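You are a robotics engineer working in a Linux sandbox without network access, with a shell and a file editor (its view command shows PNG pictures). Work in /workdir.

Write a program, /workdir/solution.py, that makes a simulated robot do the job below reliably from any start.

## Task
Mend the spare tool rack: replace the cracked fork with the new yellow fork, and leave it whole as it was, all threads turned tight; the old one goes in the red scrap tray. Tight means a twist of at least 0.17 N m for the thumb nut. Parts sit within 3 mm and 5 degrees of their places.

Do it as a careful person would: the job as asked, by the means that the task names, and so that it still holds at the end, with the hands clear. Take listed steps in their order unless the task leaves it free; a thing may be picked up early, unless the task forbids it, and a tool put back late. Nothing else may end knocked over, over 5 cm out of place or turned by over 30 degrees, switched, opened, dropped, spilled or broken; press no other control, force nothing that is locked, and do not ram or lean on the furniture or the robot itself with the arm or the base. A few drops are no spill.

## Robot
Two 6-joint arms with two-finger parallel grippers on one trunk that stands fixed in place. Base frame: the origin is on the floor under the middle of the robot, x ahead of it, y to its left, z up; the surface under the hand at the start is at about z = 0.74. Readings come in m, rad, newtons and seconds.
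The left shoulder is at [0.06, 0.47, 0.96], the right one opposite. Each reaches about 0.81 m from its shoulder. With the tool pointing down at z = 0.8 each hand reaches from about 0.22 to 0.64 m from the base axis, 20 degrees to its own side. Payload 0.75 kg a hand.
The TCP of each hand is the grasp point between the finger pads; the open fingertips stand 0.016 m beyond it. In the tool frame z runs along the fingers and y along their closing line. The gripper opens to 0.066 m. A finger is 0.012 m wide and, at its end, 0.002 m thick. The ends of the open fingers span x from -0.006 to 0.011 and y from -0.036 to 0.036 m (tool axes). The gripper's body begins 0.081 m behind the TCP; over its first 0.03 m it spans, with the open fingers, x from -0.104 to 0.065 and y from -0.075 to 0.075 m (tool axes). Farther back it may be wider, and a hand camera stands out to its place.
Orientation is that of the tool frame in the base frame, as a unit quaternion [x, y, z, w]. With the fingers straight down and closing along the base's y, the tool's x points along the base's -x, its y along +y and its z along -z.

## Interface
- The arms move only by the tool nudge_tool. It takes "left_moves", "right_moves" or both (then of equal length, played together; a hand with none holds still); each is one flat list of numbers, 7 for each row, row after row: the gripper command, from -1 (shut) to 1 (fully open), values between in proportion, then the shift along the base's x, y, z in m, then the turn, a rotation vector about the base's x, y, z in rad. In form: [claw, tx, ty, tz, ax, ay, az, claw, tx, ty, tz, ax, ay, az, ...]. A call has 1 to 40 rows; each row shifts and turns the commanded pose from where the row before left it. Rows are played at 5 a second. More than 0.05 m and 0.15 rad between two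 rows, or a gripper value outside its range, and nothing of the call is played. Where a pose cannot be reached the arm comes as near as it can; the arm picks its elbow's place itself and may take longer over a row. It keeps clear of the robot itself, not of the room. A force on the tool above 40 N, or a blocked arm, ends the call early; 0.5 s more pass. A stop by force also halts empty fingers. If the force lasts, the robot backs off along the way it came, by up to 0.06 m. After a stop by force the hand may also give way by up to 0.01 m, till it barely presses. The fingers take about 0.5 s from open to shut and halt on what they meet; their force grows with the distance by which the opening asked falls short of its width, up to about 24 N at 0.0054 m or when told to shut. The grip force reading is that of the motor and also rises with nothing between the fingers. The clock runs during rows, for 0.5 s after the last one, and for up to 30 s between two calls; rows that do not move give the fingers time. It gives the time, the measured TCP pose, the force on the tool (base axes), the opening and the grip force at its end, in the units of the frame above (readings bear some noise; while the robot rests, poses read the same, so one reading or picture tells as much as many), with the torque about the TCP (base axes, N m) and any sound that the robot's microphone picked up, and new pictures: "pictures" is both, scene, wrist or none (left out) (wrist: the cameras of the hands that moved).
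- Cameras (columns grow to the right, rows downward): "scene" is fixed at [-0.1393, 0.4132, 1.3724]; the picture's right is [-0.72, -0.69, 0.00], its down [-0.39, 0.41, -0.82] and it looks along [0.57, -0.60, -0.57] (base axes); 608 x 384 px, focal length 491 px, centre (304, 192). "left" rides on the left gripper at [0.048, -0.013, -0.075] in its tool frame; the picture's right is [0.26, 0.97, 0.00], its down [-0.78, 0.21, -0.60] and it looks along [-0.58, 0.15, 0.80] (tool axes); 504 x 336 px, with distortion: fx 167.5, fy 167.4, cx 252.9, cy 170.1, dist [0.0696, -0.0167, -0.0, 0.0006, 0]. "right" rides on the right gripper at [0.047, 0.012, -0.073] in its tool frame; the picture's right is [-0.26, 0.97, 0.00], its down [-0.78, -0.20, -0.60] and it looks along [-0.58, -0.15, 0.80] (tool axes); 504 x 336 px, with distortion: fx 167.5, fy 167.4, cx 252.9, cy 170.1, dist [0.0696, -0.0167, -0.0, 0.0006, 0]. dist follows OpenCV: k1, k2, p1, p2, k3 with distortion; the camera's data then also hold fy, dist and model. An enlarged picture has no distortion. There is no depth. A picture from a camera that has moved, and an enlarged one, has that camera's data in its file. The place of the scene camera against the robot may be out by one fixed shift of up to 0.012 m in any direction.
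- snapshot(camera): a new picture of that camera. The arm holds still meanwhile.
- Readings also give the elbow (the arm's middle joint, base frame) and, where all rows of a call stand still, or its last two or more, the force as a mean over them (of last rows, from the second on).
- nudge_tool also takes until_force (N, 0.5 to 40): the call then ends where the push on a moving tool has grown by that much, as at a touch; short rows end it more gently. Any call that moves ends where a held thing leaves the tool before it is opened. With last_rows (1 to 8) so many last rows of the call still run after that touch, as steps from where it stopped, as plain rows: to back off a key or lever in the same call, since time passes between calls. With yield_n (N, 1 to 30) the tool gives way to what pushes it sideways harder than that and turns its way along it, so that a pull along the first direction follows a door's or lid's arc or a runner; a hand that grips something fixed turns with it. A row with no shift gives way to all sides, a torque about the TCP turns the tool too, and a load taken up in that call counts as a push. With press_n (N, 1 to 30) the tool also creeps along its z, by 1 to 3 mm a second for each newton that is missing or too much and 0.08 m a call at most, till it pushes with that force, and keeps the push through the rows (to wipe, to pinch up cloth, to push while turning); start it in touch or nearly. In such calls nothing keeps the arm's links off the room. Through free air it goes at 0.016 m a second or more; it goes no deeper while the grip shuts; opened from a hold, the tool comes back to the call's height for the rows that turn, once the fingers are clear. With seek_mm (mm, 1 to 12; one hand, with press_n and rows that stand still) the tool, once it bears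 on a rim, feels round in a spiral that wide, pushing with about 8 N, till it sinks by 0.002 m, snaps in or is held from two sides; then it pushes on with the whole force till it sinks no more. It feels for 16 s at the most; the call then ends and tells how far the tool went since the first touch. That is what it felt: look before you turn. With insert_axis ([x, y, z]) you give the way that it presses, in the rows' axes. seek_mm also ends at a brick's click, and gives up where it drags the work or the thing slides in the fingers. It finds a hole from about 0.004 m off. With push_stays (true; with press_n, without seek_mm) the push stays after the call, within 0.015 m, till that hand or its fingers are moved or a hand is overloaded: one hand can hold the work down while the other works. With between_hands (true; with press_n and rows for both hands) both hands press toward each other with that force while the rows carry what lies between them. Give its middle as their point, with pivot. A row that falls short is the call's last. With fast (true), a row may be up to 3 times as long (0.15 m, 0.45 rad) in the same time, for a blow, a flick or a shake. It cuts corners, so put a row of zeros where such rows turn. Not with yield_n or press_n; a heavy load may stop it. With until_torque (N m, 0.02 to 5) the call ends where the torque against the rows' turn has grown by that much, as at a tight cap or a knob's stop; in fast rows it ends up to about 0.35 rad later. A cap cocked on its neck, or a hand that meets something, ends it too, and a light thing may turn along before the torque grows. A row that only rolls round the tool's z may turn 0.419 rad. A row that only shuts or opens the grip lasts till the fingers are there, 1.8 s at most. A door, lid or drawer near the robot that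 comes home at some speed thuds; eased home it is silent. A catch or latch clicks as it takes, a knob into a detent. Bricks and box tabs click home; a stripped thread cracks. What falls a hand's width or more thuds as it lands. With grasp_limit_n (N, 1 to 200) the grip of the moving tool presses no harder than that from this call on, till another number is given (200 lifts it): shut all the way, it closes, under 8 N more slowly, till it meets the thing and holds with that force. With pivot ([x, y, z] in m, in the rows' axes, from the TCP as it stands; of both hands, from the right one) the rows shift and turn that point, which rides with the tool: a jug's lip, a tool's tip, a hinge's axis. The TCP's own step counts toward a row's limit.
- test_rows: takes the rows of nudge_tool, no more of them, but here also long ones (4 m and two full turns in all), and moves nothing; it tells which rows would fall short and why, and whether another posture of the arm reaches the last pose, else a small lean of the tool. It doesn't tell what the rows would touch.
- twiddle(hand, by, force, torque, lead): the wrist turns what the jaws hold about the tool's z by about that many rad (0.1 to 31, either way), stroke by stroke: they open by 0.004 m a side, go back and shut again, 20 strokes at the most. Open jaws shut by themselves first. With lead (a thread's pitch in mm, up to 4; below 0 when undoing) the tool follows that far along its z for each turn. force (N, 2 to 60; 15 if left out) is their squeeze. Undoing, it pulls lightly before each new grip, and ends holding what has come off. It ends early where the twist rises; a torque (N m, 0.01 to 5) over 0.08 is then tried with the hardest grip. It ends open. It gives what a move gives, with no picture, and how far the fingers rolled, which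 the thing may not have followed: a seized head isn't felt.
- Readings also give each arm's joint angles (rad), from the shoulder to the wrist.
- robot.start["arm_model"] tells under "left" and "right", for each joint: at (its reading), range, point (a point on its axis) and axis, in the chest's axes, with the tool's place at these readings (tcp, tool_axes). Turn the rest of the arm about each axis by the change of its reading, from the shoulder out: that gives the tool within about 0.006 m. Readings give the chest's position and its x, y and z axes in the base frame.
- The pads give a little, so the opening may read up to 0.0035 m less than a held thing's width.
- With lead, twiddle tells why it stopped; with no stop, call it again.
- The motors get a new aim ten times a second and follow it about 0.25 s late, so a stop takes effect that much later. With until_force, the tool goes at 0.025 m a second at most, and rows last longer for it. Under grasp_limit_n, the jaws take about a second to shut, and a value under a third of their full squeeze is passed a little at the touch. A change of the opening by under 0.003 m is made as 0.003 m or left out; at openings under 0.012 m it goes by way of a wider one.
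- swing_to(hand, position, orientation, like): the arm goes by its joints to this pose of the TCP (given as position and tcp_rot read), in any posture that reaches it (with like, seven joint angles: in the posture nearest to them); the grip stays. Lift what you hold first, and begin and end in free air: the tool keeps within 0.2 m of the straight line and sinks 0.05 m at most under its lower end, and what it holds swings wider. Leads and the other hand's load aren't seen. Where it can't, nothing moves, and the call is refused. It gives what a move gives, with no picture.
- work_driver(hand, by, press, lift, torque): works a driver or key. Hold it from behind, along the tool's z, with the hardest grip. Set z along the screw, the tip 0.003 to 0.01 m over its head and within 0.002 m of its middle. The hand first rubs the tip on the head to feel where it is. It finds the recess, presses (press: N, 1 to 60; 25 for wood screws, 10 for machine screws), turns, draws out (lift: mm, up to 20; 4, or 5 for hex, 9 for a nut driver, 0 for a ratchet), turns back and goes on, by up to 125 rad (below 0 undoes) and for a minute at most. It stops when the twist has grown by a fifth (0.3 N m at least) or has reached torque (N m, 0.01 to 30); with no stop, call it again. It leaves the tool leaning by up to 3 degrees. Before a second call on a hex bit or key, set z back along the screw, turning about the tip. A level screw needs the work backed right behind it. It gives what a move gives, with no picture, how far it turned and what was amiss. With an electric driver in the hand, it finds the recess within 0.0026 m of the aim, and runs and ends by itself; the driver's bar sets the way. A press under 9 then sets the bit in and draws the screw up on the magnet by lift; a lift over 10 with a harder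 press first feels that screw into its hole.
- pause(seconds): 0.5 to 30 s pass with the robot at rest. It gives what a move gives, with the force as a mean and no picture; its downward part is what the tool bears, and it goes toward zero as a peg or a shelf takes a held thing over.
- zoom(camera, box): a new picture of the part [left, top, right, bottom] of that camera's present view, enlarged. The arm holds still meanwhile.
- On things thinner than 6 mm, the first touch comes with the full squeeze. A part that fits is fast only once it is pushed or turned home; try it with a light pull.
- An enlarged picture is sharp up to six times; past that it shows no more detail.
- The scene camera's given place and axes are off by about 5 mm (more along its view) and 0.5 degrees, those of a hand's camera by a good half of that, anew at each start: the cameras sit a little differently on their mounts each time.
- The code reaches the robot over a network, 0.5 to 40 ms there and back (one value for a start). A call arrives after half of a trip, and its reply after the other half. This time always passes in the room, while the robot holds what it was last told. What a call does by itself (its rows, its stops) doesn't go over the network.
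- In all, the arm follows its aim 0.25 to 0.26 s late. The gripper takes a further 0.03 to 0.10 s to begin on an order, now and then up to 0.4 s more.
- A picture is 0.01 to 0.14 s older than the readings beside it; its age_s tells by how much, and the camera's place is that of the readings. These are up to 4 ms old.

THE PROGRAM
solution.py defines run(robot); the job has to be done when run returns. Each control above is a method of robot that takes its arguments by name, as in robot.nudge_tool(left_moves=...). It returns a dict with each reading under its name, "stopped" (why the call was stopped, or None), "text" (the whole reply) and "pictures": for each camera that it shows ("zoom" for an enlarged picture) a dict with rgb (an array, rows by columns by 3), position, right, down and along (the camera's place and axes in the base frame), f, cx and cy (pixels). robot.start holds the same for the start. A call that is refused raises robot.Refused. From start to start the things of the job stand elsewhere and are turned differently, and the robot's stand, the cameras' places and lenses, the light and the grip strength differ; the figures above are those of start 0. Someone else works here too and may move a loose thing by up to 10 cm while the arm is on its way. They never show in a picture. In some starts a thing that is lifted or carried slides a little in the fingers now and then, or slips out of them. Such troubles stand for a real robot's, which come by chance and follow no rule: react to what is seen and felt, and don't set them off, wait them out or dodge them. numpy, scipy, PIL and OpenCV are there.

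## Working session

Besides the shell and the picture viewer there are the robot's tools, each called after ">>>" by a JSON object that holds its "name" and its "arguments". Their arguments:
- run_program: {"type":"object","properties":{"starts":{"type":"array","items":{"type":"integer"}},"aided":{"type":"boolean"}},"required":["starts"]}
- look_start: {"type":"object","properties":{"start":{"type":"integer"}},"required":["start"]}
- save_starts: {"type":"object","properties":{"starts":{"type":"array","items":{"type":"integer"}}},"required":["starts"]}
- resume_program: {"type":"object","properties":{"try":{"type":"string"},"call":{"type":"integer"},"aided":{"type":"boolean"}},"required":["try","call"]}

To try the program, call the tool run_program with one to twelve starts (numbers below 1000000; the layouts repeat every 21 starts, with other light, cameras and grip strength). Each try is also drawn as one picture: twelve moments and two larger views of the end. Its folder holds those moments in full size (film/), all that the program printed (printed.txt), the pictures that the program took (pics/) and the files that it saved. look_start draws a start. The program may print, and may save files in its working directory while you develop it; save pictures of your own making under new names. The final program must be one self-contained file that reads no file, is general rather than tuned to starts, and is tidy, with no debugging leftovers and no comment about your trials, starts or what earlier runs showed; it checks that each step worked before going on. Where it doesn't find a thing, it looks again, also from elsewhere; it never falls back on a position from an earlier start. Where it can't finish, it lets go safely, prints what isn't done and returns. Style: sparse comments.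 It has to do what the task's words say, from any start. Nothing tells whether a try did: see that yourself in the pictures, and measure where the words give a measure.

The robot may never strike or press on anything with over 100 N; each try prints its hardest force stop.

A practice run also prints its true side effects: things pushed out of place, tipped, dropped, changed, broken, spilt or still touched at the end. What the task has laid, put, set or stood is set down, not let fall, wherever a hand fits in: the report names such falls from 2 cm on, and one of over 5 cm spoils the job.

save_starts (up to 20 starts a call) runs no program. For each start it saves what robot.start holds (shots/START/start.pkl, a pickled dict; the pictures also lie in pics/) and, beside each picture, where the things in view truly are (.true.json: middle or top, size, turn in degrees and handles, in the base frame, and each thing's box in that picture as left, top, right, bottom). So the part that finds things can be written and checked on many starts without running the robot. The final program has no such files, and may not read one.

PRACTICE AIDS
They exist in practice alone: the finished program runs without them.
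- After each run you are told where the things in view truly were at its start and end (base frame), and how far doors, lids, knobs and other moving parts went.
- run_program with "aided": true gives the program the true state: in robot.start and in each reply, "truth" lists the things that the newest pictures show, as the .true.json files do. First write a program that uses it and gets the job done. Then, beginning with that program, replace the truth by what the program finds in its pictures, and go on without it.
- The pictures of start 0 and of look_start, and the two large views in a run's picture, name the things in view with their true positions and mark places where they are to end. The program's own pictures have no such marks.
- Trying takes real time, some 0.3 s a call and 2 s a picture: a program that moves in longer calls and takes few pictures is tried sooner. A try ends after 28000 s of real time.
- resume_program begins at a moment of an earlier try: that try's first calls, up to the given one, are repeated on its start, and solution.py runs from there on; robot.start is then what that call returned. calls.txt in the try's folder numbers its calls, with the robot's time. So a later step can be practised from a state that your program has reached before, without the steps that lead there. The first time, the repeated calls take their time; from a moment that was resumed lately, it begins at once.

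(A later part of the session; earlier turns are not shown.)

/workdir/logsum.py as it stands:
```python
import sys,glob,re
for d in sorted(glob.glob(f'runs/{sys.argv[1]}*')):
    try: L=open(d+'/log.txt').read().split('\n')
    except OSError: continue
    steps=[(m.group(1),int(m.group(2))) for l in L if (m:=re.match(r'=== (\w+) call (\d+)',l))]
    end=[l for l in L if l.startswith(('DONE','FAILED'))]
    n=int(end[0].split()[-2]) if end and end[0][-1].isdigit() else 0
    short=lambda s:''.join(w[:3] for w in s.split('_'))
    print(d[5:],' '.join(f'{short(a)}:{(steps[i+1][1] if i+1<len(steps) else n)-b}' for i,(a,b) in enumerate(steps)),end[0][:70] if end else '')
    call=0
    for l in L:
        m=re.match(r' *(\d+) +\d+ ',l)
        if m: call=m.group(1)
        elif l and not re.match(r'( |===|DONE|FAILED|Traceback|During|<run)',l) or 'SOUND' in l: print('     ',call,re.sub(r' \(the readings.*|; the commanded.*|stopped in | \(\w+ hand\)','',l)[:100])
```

>>> {"name": "run_program", "arguments": {"starts": [130,131,135,136,139,140,141,143,144,145,146,147], "aided": true}}

```text
start 130: the program ran to its end; ended at 2556 s after 1311 calls; force stops 1, the hardest at 40 N; side effects: none; picture: runs/050_start130/film.png
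truly, at the start (base frame, m): yellow fork middle [0.447, 0.111, 0.849], turned 90.0 degrees; clamp strip middle [0.465, 0.111, 0.858], turned -90.0 degrees; spare tool holder middle [0.408, 0.111, 0.849], turned -90.0 degrees; yellow fork middle [0.35, 0.268, 0.744], turned 84.0 degrees; clamp strip middle [0.465, 0.003, 0.858], turned -90.0 degrees; spare tool holder middle [0.408, 0.003, 0.849], turned -90.0 degrees; yellow fork middle [0.447, -0.106, 0.849], turned 90.0 degrees; clamp strip middle [0.465, -0.106, 0.858], turned -90.0 degrees; spare tool holder middle [0.408, -0.106, 0.849], turned -90.0 degrees; thumb nut middle [0.465, 0.134, 0.869], turned -90.0 degrees; thumb nut middle [0.465, 0.09, 0.869], turned -90.0 degrees; thumb nut middle [0.465, 0.025, 0.869], turned -90.0 degrees; thumb nut middle [0.465, -0.019, 0.869], turned -90.0 degrees; thumb nut middle [0.465, -0.083, 0.869], turned -90.0 degrees; thumb nut middle [0.465, -0.127, 0.869], turned -90.0 degrees; cracked fork middle [0.447, 0.003, 0.849], turned 90.0 degrees
truly, at the end (base frame, m): yellow fork middle [0.447, 0.111, 0.849], turned 90.0 degrees; clamp strip middle [0.465, 0.111, 0.858], turned -90.0 degrees; spare tool holder middle [0.408, 0.111, 0.849], turned -90.0 degrees; yellow fork middle [0.448, 0.003, 0.849], turned 90.0 degrees; clamp strip middle [0.466, 0.004, 0.858], turned -90.0 degrees; spare tool holder middle [0.409, 0.002, 0.849], turned -90.0 degrees; yellow fork middle [0.447, -0.106, 0.849], turned 90.0 degrees; clamp strip middle [0.465, -0.106, 0.858], turned -90.0 degrees; spare tool holder middle [0.408, -0.106, 0.849], turned -90.0 degrees; thumb nut middle [0.465, 0.134, 0.869], turned -90.0 degrees; thumb nut middle [0.465, 0.09, 0.869], turned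 -90.0 degrees; thumb nut middle [0.465, 0.025, 0.869], turned 7.0 degrees; thumb nut middle [0.465, -0.019, 0.869], turned -21.0 degrees; thumb nut middle [0.465, -0.083, 0.869], turned -90.0 degrees; thumb nut middle [0.465, -0.127, 0.869], turned -90.0 degrees; cracked fork middle [0.352, -0.277, 0.748], turned -90.0 degrees
truly, parts that move: right sprung finger turns from 0 (shut) to 16 (open) degrees: -0 at the start, -0 to -0 on the way, -0 at the end; left sprung finger turns from 0 (shut) to 16 (open) degrees: -0 at the start, -0 to -0 on the way, -0 at the end; right sprung finger turns from 0 (shut) to 16 (open) degrees: -0 at the start, -0 to -0 on the way, -0 at the end; right sprung finger turns from 0 (shut) to 16 (open) degrees: -0 at the start, -0 to -0 on the way, -0 at the end; left sprung finger turns from 0 (shut) to 16 (open) degrees: -0 at the start, -0 to -0 on the way, -0 at the end; left sprung finger turns from 0 (shut) to 16 (open) degrees: -0 at the start, -0 to -0 on the way, -0 at the end
DONE [] 1311 2556.1 | cpu 268

start 131: the program ran to its end; ended at 2547 s after 1335 calls; force stops 0; side effects: none; picture: runs/050_start131/film.png
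truly, at the start (base frame, m): yellow fork middle [0.497, 0.212, 0.849], turned 90.0 degrees; clamp strip middle [0.515, 0.212, 0.858], turned -90.0 degrees; spare tool holder middle [0.458, 0.212, 0.849], turned -90.0 degrees; yellow fork middle [0.372, 0.064, 0.744], turned 61.0 degrees; clamp strip middle [0.515, 0.103, 0.858], turned -90.0 degrees; spare tool holder middle [0.458, 0.103, 0.849], turned -90.0 degrees; yellow fork middle [0.497, -0.005, 0.849], turned 90.0 degrees; clamp strip middle [0.515, -0.005, 0.858], turned -90.0 degrees; spare tool holder middle [0.458, -0.005, 0.849], turned -90.0 degrees; thumb nut middle [0.515, 0.234, 0.869], turned -90.0 degrees; thumb nut middle [0.515, 0.19, 0.869], turned -90.0 degrees; thumb nut middle [0.515, 0.125, 0.869], turned -90.0 degrees; thumb nut middle [0.515, 0.081, 0.869], turned -90.0 degrees; thumb nut middle [0.515, 0.017, 0.869], turned -90.0 degrees; thumb nut middle [0.515, -0.027, 0.869], turned -90.0 degrees; cracked fork middle [0.497, 0.103, 0.849], turned 90.0 degrees
truly, at the end (base frame, m): yellow fork middle [0.497, 0.212, 0.849], turned 90.0 degrees; clamp strip middle [0.515, 0.212, 0.858], turned -90.0 degrees; spare tool holder middle [0.458, 0.212, 0.849], turned -90.0 degrees; yellow fork middle [0.498, 0.104, 0.849], turned 90.0 degrees; clamp strip middle [0.516, 0.103, 0.858], turned 90.0 degrees; spare tool holder middle [0.459, 0.103, 0.849], turned -90.0 degrees; yellow fork middle [0.497, -0.005, 0.849], turned 90.0 degrees; clamp strip middle [0.515, -0.005, 0.858], turned -90.0 degrees; spare tool holder middle [0.458, -0.005, 0.849], turned -90.0 degrees; thumb nut middle [0.515, 0.234, 0.869], turned -90.0 degrees; thumb nut middle [0.515, 0.19, 0.869], turned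 -90.0 degrees; thumb nut middle [0.515, 0.125, 0.869], turned 30.0 degrees; thumb nut middle [0.515, 0.081, 0.869], turned 22.0 degrees; thumb nut middle [0.515, 0.017, 0.869], turned -90.0 degrees; thumb nut middle [0.515, -0.027, 0.869], turned -90.0 degrees; cracked fork middle [0.396, -0.173, 0.748], turned -89.0 degrees
DONE [] 1335 2546.8 | cpu 206

start 135: the program ran to its end; ended at 2702 s after 1465 calls; force stops 0; side effects: none; picture: runs/050_start135/film.png
truly, at the start (base frame, m): yellow fork middle [0.497, 0.111, 0.849], turned 90.0 degrees; clamp strip middle [0.515, 0.111, 0.858], turned -90.0 degrees; spare tool holder middle [0.458, 0.111, 0.849], turned -90.0 degrees; yellow fork middle [0.405, 0.175, 0.744], turned 131.0 degrees; clamp strip middle [0.515, 0.003, 0.858], turned -90.0 degrees; spare tool holder middle [0.458, 0.003, 0.849], turned -90.0 degrees; yellow fork middle [0.497, -0.106, 0.849], turned 90.0 degrees; clamp strip middle [0.515, -0.106, 0.858], turned -90.0 degrees; spare tool holder middle [0.458, -0.106, 0.849], turned -90.0 degrees; thumb nut middle [0.515, 0.134, 0.869], turned -90.0 degrees; thumb nut middle [0.515, 0.09, 0.869], turned -90.0 degrees; thumb nut middle [0.515, 0.025, 0.869], turned -90.0 degrees; thumb nut middle [0.515, -0.019, 0.869], turned -90.0 degrees; thumb nut middle [0.515, -0.083, 0.869], turned -90.0 degrees; thumb nut middle [0.515, -0.127, 0.869], turned -90.0 degrees; cracked fork middle [0.497, 0.003, 0.849], turned 90.0 degrees
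truly, at the end (base frame, m): yellow fork middle [0.497, 0.111, 0.849], turned 90.0 degrees; clamp strip middle [0.515, 0.111, 0.858], turned -90.0 degrees; spare tool holder middle [0.458, 0.111, 0.849], turned -90.0 degrees; yellow fork middle [0.498, 0.004, 0.849], turned 90.0 degrees; clamp strip middle [0.515, 0.004, 0.858], turned -89.0 degrees; spare tool holder middle [0.459, 0.004, 0.849], turned -90.0 degrees; yellow fork middle [0.497, -0.106, 0.849], turned 90.0 degrees; clamp strip middle [0.515, -0.106, 0.858], turned -90.0 degrees; spare tool holder middle [0.458, -0.106, 0.849], turned -90.0 degrees; thumb nut middle [0.515, 0.134, 0.869], turned -90.0 degrees; thumb nut middle [0.515, 0.09, 0.869], turned -90.0 degrees; thumb nut middle [0.515, 0.025, 0.869], turned 6.0 degrees; thumb nut middle [0.515, -0.019, 0.869], turned -27.0 degrees; thumb nut middle [0.515, -0.083, 0.869], turned -90.0 degrees; thumb nut middle [0.515, -0.127, 0.869], turned -90.0 degrees; cracked fork middle [0.404, -0.276, 0.748], turned -90.0 degrees
DONE [] 1465 2701.8 | cpu 137

start 136: the program ran to its end; ended at 2080 s after 1031 calls; force stops 1, the hardest at 40 N; side effects: none; picture: runs/050_start136/film.png
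truly, at the start (base frame, m): yellow fork middle [0.447, 0.212, 0.849], turned 90.0 degrees; clamp strip middle [0.465, 0.212, 0.858], turned -90.0 degrees; spare tool holder middle [0.408, 0.212, 0.849], turned -90.0 degrees; yellow fork middle [0.324, 0.063, 0.744], turned 64.0 degrees; clamp strip middle [0.465, 0.103, 0.858], turned -90.0 degrees; spare tool holder middle [0.408, 0.103, 0.849], turned -90.0 degrees; yellow fork middle [0.447, -0.005, 0.849], turned 90.0 degrees; clamp strip middle [0.465, -0.005, 0.858], turned -90.0 degrees; spare tool holder middle [0.408, -0.005, 0.849], turned -90.0 degrees; thumb nut middle [0.465, 0.234, 0.869], turned -90.0 degrees; thumb nut middle [0.465, 0.19, 0.869], turned -90.0 degrees; thumb nut middle [0.465, 0.125, 0.869], turned -90.0 degrees; thumb nut middle [0.465, 0.081, 0.869], turned -90.0 degrees; thumb nut middle [0.465, 0.017, 0.869], turned -90.0 degrees; thumb nut middle [0.465, -0.027, 0.869], turned -90.0 degrees; cracked fork middle [0.447, 0.103, 0.849], turned 90.0 degrees
truly, at the end (base frame, m): yellow fork middle [0.447, 0.212, 0.849], turned 90.0 degrees; clamp strip middle [0.465, 0.212, 0.858], turned -90.0 degrees; spare tool holder middle [0.408, 0.212, 0.849], turned -90.0 degrees; yellow fork middle [0.448, 0.102, 0.849], turned 90.0 degrees; clamp strip middle [0.466, 0.102, 0.858], turned -90.0 degrees; spare tool holder middle [0.409, 0.102, 0.849], turned -90.0 degrees; yellow fork middle [0.447, -0.005, 0.849], turned 90.0 degrees; clamp strip middle [0.465, -0.005, 0.858], turned -90.0 degrees; spare tool holder middle [0.408, -0.005, 0.849], turned -90.0 degrees; thumb nut middle [0.465, 0.234, 0.869], turned -90.0 degrees; thumb nut middle [0.465, 0.19, 0.869], turned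 -90.0 degrees; thumb nut middle [0.465, 0.125, 0.869], turned 68.0 degrees; thumb nut middle [0.465, 0.081, 0.869], turned 47.0 degrees; thumb nut middle [0.465, 0.017, 0.869], turned -90.0 degrees; thumb nut middle [0.465, -0.027, 0.869], turned -90.0 degrees; cracked fork middle [0.35, -0.175, 0.748], turned -89.0 degrees
DONE [] 1031 2079.8 | cpu 160

start 139: the program ran to its end; ended at 2944 s after 1605 calls; force stops 0; side effects: none; picture: runs/050_start139/film.png
truly, at the start (base frame, m): yellow fork middle [0.497, 0.111, 0.849], turned 90.0 degrees; clamp strip middle [0.515, 0.111, 0.858], turned -90.0 degrees; spare tool holder middle [0.458, 0.111, 0.849], turned -90.0 degrees; yellow fork middle [0.504, 0.28, 0.744], turned 132.0 degrees; clamp strip middle [0.515, 0.003, 0.858], turned -90.0 degrees; spare tool holder middle [0.458, 0.003, 0.849], turned -90.0 degrees; yellow fork middle [0.497, -0.106, 0.849], turned 90.0 degrees; clamp strip middle [0.515, -0.106, 0.858], turned -90.0 degrees; spare tool holder middle [0.458, -0.106, 0.849], turned -90.0 degrees; thumb nut middle [0.515, 0.134, 0.869], turned -90.0 degrees; thumb nut middle [0.515, 0.09, 0.869], turned -90.0 degrees; thumb nut middle [0.515, 0.025, 0.869], turned -90.0 degrees; thumb nut middle [0.515, -0.019, 0.869], turned -90.0 degrees; thumb nut middle [0.515, -0.083, 0.869], turned -90.0 degrees; thumb nut middle [0.515, -0.127, 0.869], turned -90.0 degrees; cracked fork middle [0.497, 0.003, 0.849], turned 90.0 degrees
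truly, at the end (base frame, m): yellow fork middle [0.497, 0.111, 0.849], turned 90.0 degrees; clamp strip middle [0.515, 0.111, 0.858], turned -90.0 degrees; spare tool holder middle [0.458, 0.111, 0.849], turned -90.0 degrees; yellow fork middle [0.497, 0.003, 0.849], turned 90.0 degrees; clamp strip middle [0.516, 0.003, 0.858], turned -90.0 degrees; spare tool holder middle [0.457, 0.004, 0.849], turned -89.0 degrees; yellow fork middle [0.497, -0.106, 0.849], turned 90.0 degrees; clamp strip middle [0.515, -0.106, 0.858], turned -90.0 degrees; spare tool holder middle [0.458, -0.106, 0.849], turned -90.0 degrees; thumb nut middle [0.515, 0.134, 0.869], turned -90.0 degrees; thumb nut middle [0.515, 0.09, 0.869], turned -90.0 degrees; thumb nut middle [0.515, 0.025, 0.869], turned 10.0 degrees; thumb nut middle [0.515, -0.019, 0.869], turned -62.0 degrees; thumb nut middle [0.515, -0.083, 0.869], turned -90.0 degrees; thumb nut middle [0.515, -0.127, 0.869], turned -90.0 degrees; cracked fork middle [0.401, -0.275, 0.748], turned -90.0 degrees
DONE [] 1605 2943.9 | cpu 171

start 140: the program ran to its end; ended at 2166 s after 1082 calls; force stops 0; side effects: none; picture: runs/050_start140/film.png
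truly, at the start (base frame, m): yellow fork middle [0.447, 0.211, 0.849], turned 90.0 degrees; clamp strip middle [0.465, 0.211, 0.858], turned -90.0 degrees; spare tool holder middle [0.408, 0.211, 0.849], turned -90.0 degrees; yellow fork middle [0.341, 0.275, 0.744], turned -116.0 degrees; clamp strip middle [0.465, 0.103, 0.858], turned -90.0 degrees; spare tool holder middle [0.408, 0.103, 0.849], turned -90.0 degrees; yellow fork middle [0.447, -0.006, 0.849], turned 90.0 degrees; clamp strip middle [0.465, -0.006, 0.858], turned -90.0 degrees; spare tool holder middle [0.408, -0.006, 0.849], turned -90.0 degrees; thumb nut middle [0.465, 0.234, 0.869], turned -90.0 degrees; thumb nut middle [0.465, 0.19, 0.869], turned -90.0 degrees; thumb nut middle [0.465, 0.125, 0.869], turned -90.0 degrees; thumb nut middle [0.465, 0.081, 0.869], turned -90.0 degrees; thumb nut middle [0.465, 0.017, 0.869], turned -90.0 degrees; thumb nut middle [0.465, -0.027, 0.869], turned -90.0 degrees; cracked fork middle [0.447, 0.103, 0.849], turned 90.0 degrees
truly, at the end (base frame, m): yellow fork middle [0.447, 0.211, 0.849], turned 90.0 degrees; clamp strip middle [0.465, 0.211, 0.858], turned -90.0 degrees; spare tool holder middle [0.408, 0.211, 0.849], turned -90.0 degrees; yellow fork middle [0.448, 0.103, 0.849], turned 90.0 degrees; clamp strip middle [0.466, 0.102, 0.858], turned -90.0 degrees; spare tool holder middle [0.409, 0.103, 0.849], turned -90.0 degrees; yellow fork middle [0.447, -0.006, 0.849], turned 90.0 degrees; clamp strip middle [0.465, -0.006, 0.858], turned -90.0 degrees; spare tool holder middle [0.408, -0.006, 0.849], turned -90.0 degrees; thumb nut middle [0.465, 0.234, 0.869], turned -90.0 degrees; thumb nut middle [0.465, 0.19, 0.869], turned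 -90.0 degrees; thumb nut middle [0.465, 0.125, 0.869], turned 32.0 degrees; thumb nut middle [0.465, 0.081, 0.869], turned 31.0 degrees; thumb nut middle [0.465, 0.017, 0.869], turned -90.0 degrees; thumb nut middle [0.465, -0.027, 0.869], turned -90.0 degrees; cracked fork middle [0.349, -0.178, 0.748], turned -90.0 degrees
DONE [] 1082 2166.0 | cpu 180

start 141: the program ran to its end; ended at 2374 s after 1149 calls; force stops 0; side effects: none; picture: runs/050_start141/film.png
truly, at the start (base frame, m): yellow fork middle [0.447, 0.161, 0.849], turned 90.0 degrees; clamp strip middle [0.465, 0.161, 0.858], turned -90.0 degrees; spare tool holder middle [0.408, 0.161, 0.849], turned -90.0 degrees; yellow fork middle [0.344, 0.079, 0.744], turned -76.0 degrees; clamp strip middle [0.465, 0.053, 0.858], turned -90.0 degrees; spare tool holder middle [0.408, 0.053, 0.849], turned -90.0 degrees; yellow fork middle [0.447, -0.056, 0.849], turned 90.0 degrees; clamp strip middle [0.465, -0.056, 0.858], turned -90.0 degrees; spare tool holder middle [0.408, -0.056, 0.849], turned -90.0 degrees; thumb nut middle [0.465, 0.184, 0.869], turned -90.0 degrees; thumb nut middle [0.465, 0.14, 0.869], turned -90.0 degrees; thumb nut middle [0.465, 0.075, 0.869], turned -90.0 degrees; thumb nut middle [0.465, 0.031, 0.869], turned -90.0 degrees; thumb nut middle [0.465, -0.033, 0.869], turned -90.0 degrees; thumb nut middle [0.465, -0.077, 0.869], turned -90.0 degrees; cracked fork middle [0.447, 0.053, 0.849], turned 90.0 degrees
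truly, at the end (base frame, m): yellow fork middle [0.447, 0.161, 0.849], turned 90.0 degrees; clamp strip middle [0.465, 0.161, 0.858], turned -90.0 degrees; spare tool holder middle [0.408, 0.161, 0.849], turned -90.0 degrees; yellow fork middle [0.448, 0.053, 0.849], turned 90.0 degrees; clamp strip middle [0.465, 0.052, 0.858], turned -90.0 degrees; spare tool holder middle [0.409, 0.053, 0.849], turned -90.0 degrees; yellow fork middle [0.447, -0.056, 0.849], turned 90.0 degrees; clamp strip middle [0.465, -0.056, 0.858], turned -90.0 degrees; spare tool holder middle [0.408, -0.056, 0.849], turned -90.0 degrees; thumb nut middle [0.465, 0.184, 0.869], turned -90.0 degrees; thumb nut middle [0.465, 0.14, 0.869], turned -90.0 degrees; thumb nut middle [0.465, 0.075, 0.869], turned 23.0 degrees; thumb nut middle [0.465, 0.031, 0.869], turned 15.0 degrees; thumb nut middle [0.465, -0.033, 0.869], turned -90.0 degrees; thumb nut middle [0.465, -0.077, 0.869], turned -90.0 degrees; cracked fork middle [0.353, -0.228, 0.748], turned -88.0 degrees
DONE [] 1149 2374.1 | cpu 255

start 143: the program ran to its end; ended at 1271 s after 575 calls; force stops 0; side effects: none; picture: runs/050_start143/film.png
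truly, at the start (base frame, m): yellow fork middle [0.447, 0.061, 0.849], turned 90.0 degrees; clamp strip middle [0.465, 0.061, 0.858], turned -90.0 degrees; spare tool holder middle [0.408, 0.061, 0.849], turned -90.0 degrees; yellow fork middle [0.31, 0.134, 0.744], turned 48.0 degrees; clamp strip middle [0.465, -0.047, 0.858], turned -90.0 degrees; spare tool holder middle [0.408, -0.047, 0.849], turned -90.0 degrees; yellow fork middle [0.447, -0.156, 0.849], turned 90.0 degrees; clamp strip middle [0.465, -0.156, 0.858], turned -90.0 degrees; spare tool holder middle [0.408, -0.156, 0.849], turned -90.0 degrees; thumb nut middle [0.465, 0.084, 0.869], turned -90.0 degrees; thumb nut middle [0.465, 0.04, 0.869], turned -90.0 degrees; thumb nut middle [0.465, -0.025, 0.869], turned -90.0 degrees; thumb nut middle [0.465, -0.069, 0.869], turned -90.0 degrees; thumb nut middle [0.465, -0.133, 0.869], turned -90.0 degrees; thumb nut middle [0.465, -0.177, 0.869], turned -90.0 degrees; cracked fork middle [0.447, -0.047, 0.849], turned 90.0 degrees
truly, at the end (base frame, m): yellow fork middle [0.447, 0.061, 0.849], turned 90.0 degrees; clamp strip middle [0.465, 0.061, 0.858], turned -90.0 degrees; spare tool holder middle [0.408, 0.061, 0.849], turned -90.0 degrees; yellow fork middle [0.447, -0.046, 0.849], turned 90.0 degrees; clamp strip middle [0.39, -0.199, 0.744], turned 12.0 degrees; spare tool holder middle [0.335, 0.192, 0.763], turned 179.0 degrees; yellow fork middle [0.447, -0.156, 0.849], turned 90.0 degrees; clamp strip middle [0.465, -0.156, 0.858], turned -90.0 degrees; spare tool holder middle [0.408, -0.156, 0.849], turned -90.0 degrees; thumb nut middle [0.465, 0.084, 0.869], turned -90.0 degrees; thumb nut middle [0.465, 0.04, 0.869],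 turned -90.0 degrees; thumb nut middle [0.301, -0.163, 0.747], turned -53.0 degrees; thumb nut middle [0.262, -0.126, 0.747], turned 87.0 degrees; thumb nut middle [0.465, -0.133, 0.869], turned -90.0 degrees; thumb nut middle [0.465, -0.177, 0.869], turned -90.0 degrees; cracked fork middle [0.35, -0.326, 0.748], turned -91.0 degrees
FAILED Trouble('the clamp strip lies out of reach') ['the clamp strip is not in its place', 'the thumb nuts are not both tight', 'the tool holder is not in its seat'] 575 1271.2 | cpu 141

start 144: the program ran to its end; ended at 6118 s after 4267 calls; force stops 1, the hardest at 40 N; side effects: none; picture: runs/050_start144/film.png
truly, at the start (base frame, m): yellow fork middle [0.497, 0.111, 0.849], turned 90.0 degrees; clamp strip middle [0.515, 0.111, 0.858], turned -90.0 degrees; spare tool holder middle [0.458, 0.111, 0.849], turned -90.0 degrees; yellow fork middle [0.393, 0.063, 0.744], turned -41.0 degrees; clamp strip middle [0.515, 0.003, 0.858], turned -90.0 degrees; spare tool holder middle [0.458, 0.003, 0.849], turned -90.0 degrees; yellow fork middle [0.497, -0.106, 0.849], turned 90.0 degrees; clamp strip middle [0.515, -0.106, 0.858], turned -90.0 degrees; spare tool holder middle [0.458, -0.106, 0.849], turned -90.0 degrees; thumb nut middle [0.515, 0.134, 0.869], turned -90.0 degrees; thumb nut middle [0.515, 0.09, 0.869], turned -90.0 degrees; thumb nut middle [0.515, 0.025, 0.869], turned -90.0 degrees; thumb nut middle [0.515, -0.019, 0.869], turned -90.0 degrees; thumb nut middle [0.515, -0.083, 0.869], turned -90.0 degrees; thumb nut middle [0.515, -0.127, 0.869], turned -90.0 degrees; cracked fork middle [0.497, 0.003, 0.849], turned 90.0 degrees
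truly, at the end (base frame, m): yellow fork middle [0.497, 0.111, 0.849], turned 90.0 degrees; clamp strip middle [0.515, 0.111, 0.858], turned -90.0 degrees; spare tool holder middle [0.458, 0.111, 0.849], turned -90.0 degrees; yellow fork middle [0.498, 0.004, 0.849], turned 90.0 degrees; clamp strip middle [0.515, 0.003, 0.858], turned -90.0 degrees; spare tool holder middle [0.458, 0.003, 0.849], turned -90.0 degrees; yellow fork middle [0.497, -0.106, 0.849], turned 90.0 degrees; clamp strip middle [0.515, -0.106, 0.858], turned -90.0 degrees; spare tool holder middle [0.458, -0.106, 0.849], turned -90.0 degrees; thumb nut middle [0.515, 0.134, 0.869], turned -90.0 degrees; thumb nut middle [0.515, 0.09, 0.869], turned -90.0 degrees; thumb nut middle [0.515, 0.025, 0.869], turned 3.0 degrees; thumb nut middle [0.515, -0.019, 0.869], turned -46.0 degrees; thumb nut middle [0.515, -0.083, 0.869], turned -90.0 degrees; thumb nut middle [0.515, -0.127, 0.869], turned -90.0 degrees; cracked fork middle [0.4, -0.28, 0.748], turned -89.0 degrees
truly, parts that move: right sprung finger turns from 0 (shut) to 16 (open) degrees: -0 at the start, -0 to -0 on the way, -0 at the end; left sprung finger turns from 0 (shut) to 16 (open) degrees: -0 at the start, -0 to -0 on the way, -0 at the end
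DONE [] 4267 6117.6 | cpu 206

start 145: the program ran to its end; ended at 2223 s after 1094 calls; force stops 0; side effects: none; picture: runs/050_start145/film.png
truly, at the start (base frame, m): yellow fork middle [0.447, 0.162, 0.849], turned 90.0 degrees; clamp strip middle [0.465, 0.162, 0.858], turned -90.0 degrees; spare tool holder middle [0.408, 0.162, 0.849], turned -90.0 degrees; yellow fork middle [0.473, 0.316, 0.744], turned -90.0 degrees; clamp strip middle [0.465, 0.053, 0.858], turned -90.0 degrees; spare tool holder middle [0.408, 0.053, 0.849], turned -90.0 degrees; yellow fork middle [0.447, -0.055, 0.849], turned 90.0 degrees; clamp strip middle [0.465, -0.055, 0.858], turned -90.0 degrees; spare tool holder middle [0.408, -0.055, 0.849], turned -90.0 degrees; thumb nut middle [0.465, 0.184, 0.869], turned -90.0 degrees; thumb nut middle [0.465, 0.14, 0.869], turned -90.0 degrees; thumb nut middle [0.465, 0.075, 0.869], turned -90.0 degrees; thumb nut middle [0.465, 0.031, 0.869], turned -90.0 degrees; thumb nut middle [0.465, -0.033, 0.869], turned -90.0 degrees; thumb nut middle [0.465, -0.077, 0.869], turned -90.0 degrees; cracked fork middle [0.447, 0.053, 0.849], turned 90.0 degrees
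truly, at the end (base frame, m): yellow fork middle [0.447, 0.162, 0.849], turned 90.0 degrees; clamp strip middle [0.465, 0.162, 0.858], turned -90.0 degrees; spare tool holder middle [0.408, 0.162, 0.849], turned -90.0 degrees; yellow fork middle [0.447, 0.054, 0.849], turned 90.0 degrees; clamp strip middle [0.465, 0.053, 0.858], turned -90.0 degrees; spare tool holder middle [0.408, 0.054, 0.849], turned -90.0 degrees; yellow fork middle [0.447, -0.055, 0.849], turned 90.0 degrees; clamp strip middle [0.465, -0.055, 0.858], turned -90.0 degrees; spare tool holder middle [0.408, -0.055, 0.849], turned -90.0 degrees; thumb nut middle [0.465, 0.184, 0.869], turned -90.0 degrees; thumb nut middle [0.465, 0.14, 0.869], turned -90.0 degrees; thumb nut middle [0.465, 0.075, 0.869], turned 27.0 degrees; thumb nut middle [0.465, 0.031, 0.869], turned 18.0 degrees; thumb nut middle [0.465, -0.033, 0.869], turned -90.0 degrees; thumb nut middle [0.465, -0.077, 0.869], turned -90.0 degrees; cracked fork middle [0.351, -0.223, 0.748], turned -91.0 degrees
truly, parts that move: left sprung finger turns from 0 (shut) to 16 (open) degrees: -0 at the start, -0 to -0 on the way, -0 at the end; right sprung finger turns from 0 (shut) to 16 (open) degrees: -0 at the start, -0 to -0 on the way, -0 at the end
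DONE [] 1094 2222.6 | cpu 153

start 146: the program ran to its end; ended at 2313 s after 1157 calls; force stops 0; side effects: none; picture: runs/050_start146/film.png
truly, at the start (base frame, m): yellow fork middle [0.447, 0.161, 0.849], turned 90.0 degrees; clamp strip middle [0.465, 0.161, 0.858], turned -90.0 degrees; spare tool holder middle [0.408, 0.161, 0.849], turned -90.0 degrees; yellow fork middle [0.342, 0.194, 0.744], turned 94.0 degrees; clamp strip middle [0.465, 0.053, 0.858], turned -90.0 degrees; spare tool holder middle [0.408, 0.053, 0.849], turned -90.0 degrees; yellow fork middle [0.447, -0.056, 0.849], turned 90.0 degrees; clamp strip middle [0.465, -0.056, 0.858], turned -90.0 degrees; spare tool holder middle [0.408, -0.056, 0.849], turned -90.0 degrees; thumb nut middle [0.465, 0.184, 0.869], turned -90.0 degrees; thumb nut middle [0.465, 0.14, 0.869], turned -90.0 degrees; thumb nut middle [0.465, 0.075, 0.869], turned -90.0 degrees; thumb nut middle [0.465, 0.031, 0.869], turned -90.0 degrees; thumb nut middle [0.465, -0.033, 0.869], turned -90.0 degrees; thumb nut middle [0.465, -0.077, 0.869], turned -90.0 degrees; cracked fork middle [0.447, 0.053, 0.849], turned 90.0 degrees
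truly, at the end (base frame, m): yellow fork middle [0.447, 0.161, 0.849], turned 90.0 degrees; clamp strip middle [0.465, 0.161, 0.858], turned -90.0 degrees; spare tool holder middle [0.408, 0.161, 0.849], turned -90.0 degrees; yellow fork middle [0.448, 0.053, 0.849], turned 90.0 degrees; clamp strip middle [0.465, 0.052, 0.858], turned -90.0 degrees; spare tool holder middle [0.409, 0.052, 0.849], turned -91.0 degrees; yellow fork middle [0.447, -0.056, 0.849], turned 90.0 degrees; clamp strip middle [0.465, -0.056, 0.858], turned -90.0 degrees; spare tool holder middle [0.408, -0.056, 0.849], turned -90.0 degrees; thumb nut middle [0.465, 0.184, 0.869], turned -90.0 degrees; thumb nut middle [0.465, 0.14, 0.869], turned -90.0 degrees; thumb nut middle [0.465, 0.075, 0.869], turned 17.0 degrees; thumb nut middle [0.465, 0.031, 0.869], turned 32.0 degrees; thumb nut middle [0.465, -0.033, 0.869], turned -90.0 degrees; thumb nut middle [0.465, -0.077, 0.869], turned -90.0 degrees; cracked fork middle [0.352, -0.222, 0.748], turned -91.0 degrees
DONE [] 1157 2313.4 | cpu 188

start 147: the program ran to its end; ended at 2494 s after 1287 calls; force stops 2, the hardest at 51 N; side effects: none; picture: runs/050_start147/film.png
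truly, at the start (base frame, m): yellow fork middle [0.447, 0.111, 0.849], turned 90.0 degrees; clamp strip middle [0.465, 0.111, 0.858], turned -90.0 degrees; spare tool holder middle [0.408, 0.111, 0.849], turned -90.0 degrees; yellow fork middle [0.34, 0.101, 0.744], turned 54.0 degrees; clamp strip middle [0.465, 0.003, 0.858], turned -90.0 degrees; spare tool holder middle [0.408, 0.003, 0.849], turned -90.0 degrees; yellow fork middle [0.447, -0.106, 0.849], turned 90.0 degrees; clamp strip middle [0.465, -0.106, 0.858], turned -90.0 degrees; spare tool holder middle [0.408, -0.106, 0.849], turned -90.0 degrees; thumb nut middle [0.465, 0.134, 0.869], turned -90.0 degrees; thumb nut middle [0.465, 0.09, 0.869], turned -90.0 degrees; thumb nut middle [0.465, 0.025, 0.869], turned -90.0 degrees; thumb nut middle [0.465, -0.019, 0.869], turned -90.0 degrees; thumb nut middle [0.465, -0.083, 0.869], turned -90.0 degrees; thumb nut middle [0.465, -0.127, 0.869], turned -90.0 degrees; cracked fork middle [0.447, 0.003, 0.849], turned 90.0 degrees
truly, at the end (base frame, m): yellow fork middle [0.447, 0.111, 0.849], turned 90.0 degrees; clamp strip middle [0.465, 0.111, 0.858], turned -90.0 degrees; spare tool holder middle [0.408, 0.111, 0.849], turned -90.0 degrees; yellow fork middle [0.447, 0.004, 0.849], turned 90.0 degrees; clamp strip middle [0.465, 0.003, 0.858], turned -90.0 degrees; spare tool holder middle [0.408, 0.003, 0.849], turned -88.0 degrees; yellow fork middle [0.447, -0.106, 0.849], turned 90.0 degrees; clamp strip middle [0.465, -0.106, 0.858], turned -90.0 degrees; spare tool holder middle [0.408, -0.106, 0.849], turned -90.0 degrees; thumb nut middle [0.465, 0.134, 0.869], turned -90.0 degrees; thumb nut middle [0.465, 0.09, 0.869], turned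 -90.0 degrees; thumb nut middle [0.465, 0.025, 0.869], turned 14.0 degrees; thumb nut middle [0.465, -0.019, 0.869], turned -22.0 degrees; thumb nut middle [0.465, -0.083, 0.869], turned -90.0 degrees; thumb nut middle [0.465, -0.127, 0.869], turned -90.0 degrees; cracked fork middle [0.345, -0.276, 0.748], turned -90.0 degrees
DONE [] 1287 2494.3 | cpu 163
```

```bash
cd /workdir; python3 logsum.py 050 2>/dev/null | cut -c1-260 | head -40; d=$(ls -d runs/050*143); sed -n '/=== dismount_clamp/,$p' $d/log.txt | grep -v "^  File\|^    [a-z~^]*(\|\^\^\|    look" | head -90 | cut -c1-190
```

```text
050_start130 stanew:46 pulhol:24 offhol:3 hanovelef:36 holasi:3 disthu:137 disthu:79 discla:57 discra:55 mounew:67 moucla:70 tigthu:211 tigthu:274 brihol:32 hanhol:38 seahol:109 dis:2 DONE [] 1311 2556.1
      852 the thumb nut is not where it should be
      1248 right hand: row 2: the force on the tool passed its limit at 40 N
050_start131 stanew:0 pulhol:18 offhol:3 hanoverig:25 holasi:3 disthu:83 disthu:102 discla:45 discra:42 mounew:191 moucla:92 tigthu:156 tigthu:186 brihol:35 hanhol:65 seahol:112 dis:102 DONE [] 1335 2546.8
      474 left hand: row 14: the held thing left the tool
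      474 the new fork is not where it should be
      612 left hand: row 18: the held thing left the tool
      612 the clamp strip is not where it should be
050_start135 stanew:52 pulhol:22 offhol:3 hanovelef:32 holasi:4 disthu:161 disthu:195 discla:48 discra:66 mounew:60 moucla:91 tigthu:278 tigthu:240 brihol:35 hanhol:41 seahol:65 dis:2 DONE [] 1465 2701.8
050_start136 stanew:0 pulhol:20 offhol:3 hanoverig:26 holasi:4 disthu:70 disthu:73 discla:41 discra:46 mounew:89 moucla:66 tigthu:161 tigthu:180 brihol:37 hanhol:34 seahol:61 dis:54 DONE [] 1031 2079.8
      365 left hand: row 6: the held thing left the tool
      365 the new fork is not where it should be
      940 left hand: row 4: the force on the tool passed its limit at 40 N
050_start139 stanew:45 pulhol:25 offhol:3 hanovelef:32 holasi:4 disthu:170 disthu:196 discla:50 discra:65 mounew:104 moucla:58 tigthu:249 tigthu:249 brihol:30 hanhol:80 seahol:162 dis:2 DONE [] 1605 2943.9
      698 right hand: row 13: the held thing left the tool
      698 the new fork is not where it should be
050_start140 stanew:38 pulhol:18 offhol:3 hanoverig:29 holasi:3 disthu:70 disthu:70 discla:51 discra:43 mounew:78 moucla:60 tigthu:163 tigthu:156 brihol:30 hanhol:38 seahol:109 dis:57 DONE [] 1082 2166.0
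050_start141 stanew:45 pulhol:20 offhol:3 hanoverig:30 holasi:3 disthu:72 disthu:80 discla:45 discra:46 mounew:61 moucla:64 tigthu:139 tigthu:177 brihol:32 hanhol:108 seahol:59 dis:100 DONE [] 1149 2374.1
050_start143 stanew:44 pulhol:22 offhol:3 hanovelef:27 holasi:4 disthu:89 disthu:71 discla:51 discra:54 mounew:90 moucla:51 FAILED Trouble('the clamp strip lies out of reach') ['the clamp strip 
      451 right hand: row 6: the held thing left the tool
      451 the new fork is not where it should be
      536 the clamp strip lies out of reach
      536 the clamp strip lies out of reach
050_start144 stanew:68 pulhol:20 offhol:3 hanovelef:28 holasi:4 disthu:117 disthu:160 discla:57 discra:59 mounew:92 moucla:71 tigthu:1474 tigthu:1836 brihol:32 hanhol:40 seahol:134 dis:2 DONE [] 4267 6117.6
      4210 right hand: row 5: the force on the tool passed its limit at 40 N
050_start145 stanew:0 pulhol:19 offhol:3 hanoverig:26 holasi:4 disthu:71 disthu:92 discla:49 discra:47 mounew:68 moucla:54 tigthu:176 tigthu:188 brihol:30 hanhol:35 seahol:105 dis:54 DONE [] 1094 2222.6
050_start146 stanew:44 pulhol:21 offhol:3 hanoverig:27 holasi:4 disthu:88 disthu:100 discla:55 discra:58 mounew:62 moucla:62 tigthu:148 tigthu:172 brihol:37 hanhol:41 seahol:110 dis:54 DONE [] 1157 2313.4
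050_start147 stanew:44 pulhol:23 offhol:3 hanovelef:31 holasi:3 disthu:99 disthu:111 discla:44 discra:58 mounew:143 moucla:63 tigthu:174 tigthu:194 brihol:35 hanhol:36 seahol:156 dis:2 DONE [] 1287 2494.3
      1227 right hand: row 1: the force on the tool passed its limit at 51 N
      1251 right hand: row 5: the force on the tool passed its limit at 40 N
=== dismount_clamp call 329 t 854
348   881 down      [ 0.4  0.  -0.4] [-0.1  0.   0.2] w66.0 | [ 0.  0. 13.] [0. 0. 0.] | ['[ 0.  0. 13.] yaw -180 tilt 0']
353   887 lift      [-0.5 -0.2 10.7] [0.2 0.2 0.3] w60.9
354   889 lift      [-0.1 -0.6 21.7] [ 0.   0.1 -0.1] w60.9
355   891 lift      [-0.4  0.1 27.1] [ 0.1  0.1 -0.1] w60.9
    measure 357 clamp strip 0.90 [ 0.3 -0.  -1.2] [ 0. -0. -0.]
357   892 held      [-0.5  0.2 27.5] [ 0.2  0.1 -0.1] w60.9 | [-0.2  0.3 39.3] [ 0.2  0.1 -0.1] | ['[ 0.  0. 41.] yaw -180 tilt 0']
    measure 364 clamp strip 0.81 [ 0.1  0.  -2.4] [-0. -0.  0.]
374   928 set True  [ 0.4  0.7 -0.4] [0.3 0.  0.4] w60.9
    measure 379 clamp strip 0.94 [-0.1  0.2 -0.1] [ 0. -0. -0.]
379   933 lies      [ 0.1  0.7 29.9] [0.1 0.1 0.1] w66.0 | [-164.9 -179.5 -101.1] [  0.    0.  100.4] | ['[-164. -180. -101.] yaw -79 tilt 0']
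=== dismount_cracked call 380 t 933
398   960 down      [0.2 0.2 0.3] [ 0.2  0.1 -0.2] w66.0 | [-18.    0.    4.5] [0. 0. 0.] | ['[-18.   0.   4.] yaw 0 tilt 0']
402   964 lift      [-0.9 -0.8  9.9] [-0.1  0.3 -0.1] w62.9
403   966 lift      [-0.1 -0.3 21.7] [-0.1  0.2 -0.3] w62.9
404   968 lift      [-0.3  0.2 33.8] [0. 0. 0.] w62.9
    measure 406 cracked fork 0.93 [ 0.1 -0.1 -1.2] [-0.   0.7  0.1]
406   970 held      [-0.3  0.3 34.3] [-0.   0.   0.1] w62.9 | [-18.1   0.4  37.7] [-0.   0.7  0.3] | ['[-18.   0.  39.] yaw 0 tilt 0']
    measure 413 scrap tray 0.99 [-0.   0.4  1. ] [-0.   0.   0.7]
    measure 417 cracked fork 0.95 [0.2 0.  0.2] [ 0.1 -2.8 -0.2]
426  1016 set True  [2.4 1.  0.7] [ 0.4 -0.6 -0.2] w62.9
    measure 431 cracked fork 1.00 [1.7 0.6 2.5] [-0.  -0.5 -0.2]
431  1022 lies      [ 0.7 -0.9 44.3] [-0.3  0.   0.1] w66.0 | [-116.5 -278.7  -96.1] [  0.7  -0.  178.8] | ['[-115. -279.  -97.] yaw 179 tilt 0']
    measure 434 scrap tray 0.68 [-0.  -0.6  0.6] [-0.   0.   0.8]
=== mount_new call 434 t 1023
    measure 440 new fork 0.99 [0.3 0.4 0.3] [-0.   0.  -0.1]
    measure 444 new fork 0.99 [ 0.2 -0.  -0.4] [-0. -0.  0.]
    measure 448 new fork 0.96 [ 0.4 -0.1 -0.2] [-0.  -0.   0.1]
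451  1051 down      [-0.5 -0.1  0. ] [-0.1  0.  -0.1] w66.0 | [-148.9  -33.  -100.3] [ -0.   -0.  -40.1] | ['[-148.  -32. -101.] yaw -40 tilt 0']
right hand: stopped in row 6 (right hand): the held thing left the tool; the commanded pose is now the measured one
the new fork is not where it should be
459  1061 spot 0.88 0.67 [0. 0. 0.] [0. 0. 0.] w66.0
459  1061 spot 0.60 0.24 [0. 0. 0.] [0. 0. 0.] w66.0
459  1061 spot 0.53 0.13 [0. 0. 0.] [0. 0. 0.] w66.0
    spot 459 new fork [-135.4  -46.  -105. ] [  0.   0. -41.]
463  1065 spot 0.88 0.67 [0. 0. 0.] [0. 0. 0.] w66.0
463  1065 spot 0.60 0.24 [0. 0. 0.] [0. 0. 0.] w66.0
463  1065 spot 0.53 0.13 [0. 0. 0.] [0. 0. 0.] w66.0
    spot 463 new fork [-135.3  -46.4 -105. ] [  0.   0. -41.]
    measure 467 new fork 1.00 [-0.7  0.7  0.4] [-0.   0.   0.3]
    measure 472 new fork 0.97 [-0.2  0.4  0.1] [-0.  -0.   0.3]
    measure 475 new fork 0.96 [ 0.2 -0.  -0.4] [-0.  -0.   0.2]
478  1084 down      [0.6 0.9 0.7] [0.2 0.  0.2] w66.0 | [-148.8  -33.4 -100.4] [ -0.    0.  -40.3] | ['[-148.  -33. -101.] yaw -40 tilt 0']
483  1089 lift      [-0.6 -0.5  9.6] [-0.1  0.  -0.1] w63.2
    measure 485 new fork 0.89 [-0.2  0.   0.1] [-0.2 -0.1 -0.1]
485  1090 held      [-0.6 -0.5  9.8] [-0.1  0.  -0.1] w63.2 | [-150.1  -34.4  -90.5] [ -0.4   0.  -40.6] | ['[-149.  -34.  -90.] yaw -41 tilt 0']
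    measure 495 new fork 0.98 [ 1.3 -0.1 -1.1] [ 0.3 -5.5  0.4]
504  1118 over      [ 0.5 -0.7  0.3] [ 0.  -0.3 -0.1] w62.9 | [-17.5  -0.7  36.8] [ 0.  -0.3 -0.1] | ['[-18.  -1.  38.] yaw 0 tilt 1']
515  1133 probe     [  0.9   0.4 -33.7] [ 0.1 -0.6  0.1] w62.9 | [-17.1   0.4   2.7] [ 0.1 -0.6  0.1] | ['[-18.   1.   4.] yaw 0 tilt 0']
    measure 523 new fork 0.99 [-0.1  0.5 -1.2] [ 0.2 -0.5  0.2]
523  1140 lies      [0. 0. 0.] [0. 0. 0.] w66.0 | [-18.    0.    4.5] [0. 0. 0.] | ['[-18.   1.   4.] yaw 0 tilt 0']
=== mount_clamp call 524 t 1140
    measure 530 clamp strip 0.99 [-0.   0.8 -0.1] [ 0. -0. -0.]
    measure 534 clamp strip 0.00 [-0.  0.  0.] [ 0. -0.  0.]
536  1158 spot 0.66 0.97 [0. 0. 0.] [0. 0. 0.] w66.0
536  1158 spot 0.61 0.00 [0. 0. 0.] [0. 0. 0.] w66.0
536  1158 spot 0.56 0.00 [0. 0. 0.] [0. 0. 0.] w66.0
    spot 536 clamp strip [ -76.6 -151.8 -105. ] [  0.    0.  100.6]
the clamp strip lies out of reach
the clamp strip lies out of reach
Traceback (most recent call last):
<run_path>.Trouble: the clamp strip lies out of reach

FAILED Trouble('the clamp strip lies out of reach') ['the clamp strip is not in its place', 'the thumb nuts are not both tight', 'the tool holder is not in its seat'] 575 1271.2
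```

```bash
cd /workdir; for s in 130 136 144 147; do echo "--- $s"; grep -n "force on the tool\|blocked" -B4 -A2 runs/050_start$s/log.txt | cut -c1-190; done; grep -n "===" runs/050_start144/log.txt
```

```text
--- 130
648-1245  2456 push -1 3.0 [0.2 1.4 0.4] [0.2 0.1 0.3] w3.5
649-1246  2457 push -1 4.5 [0.6 0.8 0.6] [ 0.4  0.  -0. ] w3.5
650-1247  2459 push -1 6.0 [0.4 0.5 0.3] [0.2 0.3 0. ] w3.2
651-1248  2460 push -1 7.5 [0.3 0.3 0.3] [ 0.3  0.3 -0.2] w3.2
652:right hand: stopped in row 2 (right hand): the force on the tool passed its limit at 40 N (the readings are from after the stop); the commanded pose is now the measured one
653-    look 1255 0.74 [-0.1  0.2  0.2] [0.1 0.  0. ]
654-    measure 1257 tool holder 0.10 [ 0. -0. -0.] [0. 0. 0.]
--- 136
502-937  1945 push 0 4.5 [ 0.6  0.7 -0.8] [-0.2  0.5  0.4] w12.2
503-938  1947 push 0 6.0 [ 1.1  1.5 -0.6] [-0.3  0.6  0.5] w11.9
504-939  1948 push 0 6.0 [ 0.4  1.6 -0.7] [-0.3  0.6  0.6] w12.2
505-940  1950 push 0 7.5 [ 5.   3.2 -0.5] [-0.3  0.4  0.8] w12.5
506:left hand: stopped in row 4 (left hand): the force on the tool passed its limit at 40 N (the readings are from after the stop); the commanded pose is now the measured one
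507-942  1952 push 0 7.5 [ 1.   3.5 -1.2] [-0.2  0.9  0.8] w11.6
508-    look 948 0.64 [-0.2  0.  -0.2] [ 0.1 -0.1  0. ]
--- 144
4087-4207  6026 push 1 3.0 [2.8 3.2 2.5] [0.7 0.4 0.5] w3.2
4088-4208  6028 push 1 3.0 [0.6 3.2 2.5] [0.9 0.2 0.4] w3.2
4089-4209  6029 push 1 4.5 [0.5 3.3 2.5] [0.8 0.  0.4] w2.9
4090-4210  6031 push 1 6.0 [0.7 3.9 2.5] [0.4 0.1 0.4] w2.9
4091:right hand: stopped in row 5 (right hand): the force on the tool passed its limit at 40 N (the readings are from after the stop); the commanded pose is now the measured one
4092-4212  6033 push 1 7.5 [12.6 -4.6  2.5] [ 0.5 -0.1 -0.8] w4.1
4093-    look 4218 0.70 [0.1 0.4 0.2] [ 0.  0. -0.]
--- 147
583-1224  2391 push -1 3.0 [0.6 0.4 0.6] [ 0.1  0.2 -0.1] w2.5
584-1225  2392 push -1 4.5 [0.8 0.9 0.2] [0.2 0.3 0.1] w1.9
585-1226  2394 push -1 6.0 [ 9.3 -6.8  0.6] [-0.   0.1 -1.3] w1.7
586-1227  2395 push -1 6.0 [ 28.5 -23.3  -0.5] [-0.8 -0.3 -3.6] w1.1
587:right hand: stopped in row 1 (right hand): the force on the tool passed its limit at 51 N (the readings are from after the stop); the commanded pose is now the measured one
588-    look 1235 0.63 [-0.2  0.2  0.2] [0. 0. 0.]
589-    measure 1237 tool holder 0.53 [-15.    0.6  -0. ] [-0.1 -0.4  0. ]
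--
594-1248  2424 push 0 1.5 [0.4 1.5 0.9] [0.  0.1 0.3] w11.8
595-1249  2426 push 0 3.0 [1.1 1.9 0.7] [0.3 0.1 0.3] w11.8
596-1250  2428 push 0 3.0 [0.1 1.9 0.7] [0.3 0.3 0.1] w11.9
597-1251  2429 push 0 4.5 [0.3 2.  0.5] [0.3 0.2 0.2] w11.9
598:right hand: stopped in row 5 (right hand): the force on the tool passed its limit at 40 N (the readings are from after the stop); the commanded pose is now the measured one
599-1253  2432 push 0 6.0 [15.7 -7.6  0.8] [ 0.2  0.1 -1.3] w11.8
600-    look 1259 0.70 [-0.2 -0.1  0.2] [0. 0. 0.]
31:=== stage_new call 70 t 145
46:=== pull_holder_ call 138 t 267
52:=== offer_holder_ call 158 t 303
54:=== hand_over_left call 161 t 307
63:=== hold_aside_ call 189 t 354
65:=== dismount_thumb call 193 t 365
128:=== dismount_thumb call 310 t 662
239:=== dismount_clamp call 470 t 1009
253:=== dismount_cracked call 527 t 1100
269:=== mount_new call 586 t 1197
289:=== mount_clamp call 678 t 1316
305:=== tighten_thumb call 749 t 1424
2084:=== tighten_thumb call 2223 t 3448
4030:=== bring_holder_ call 4059 t 5792
4039:=== hang_holder_ call 4091 t 5867
4053:=== seat_holder_ call 4131 t 5921
4102:=== discard_ call 4265 t 6108
```

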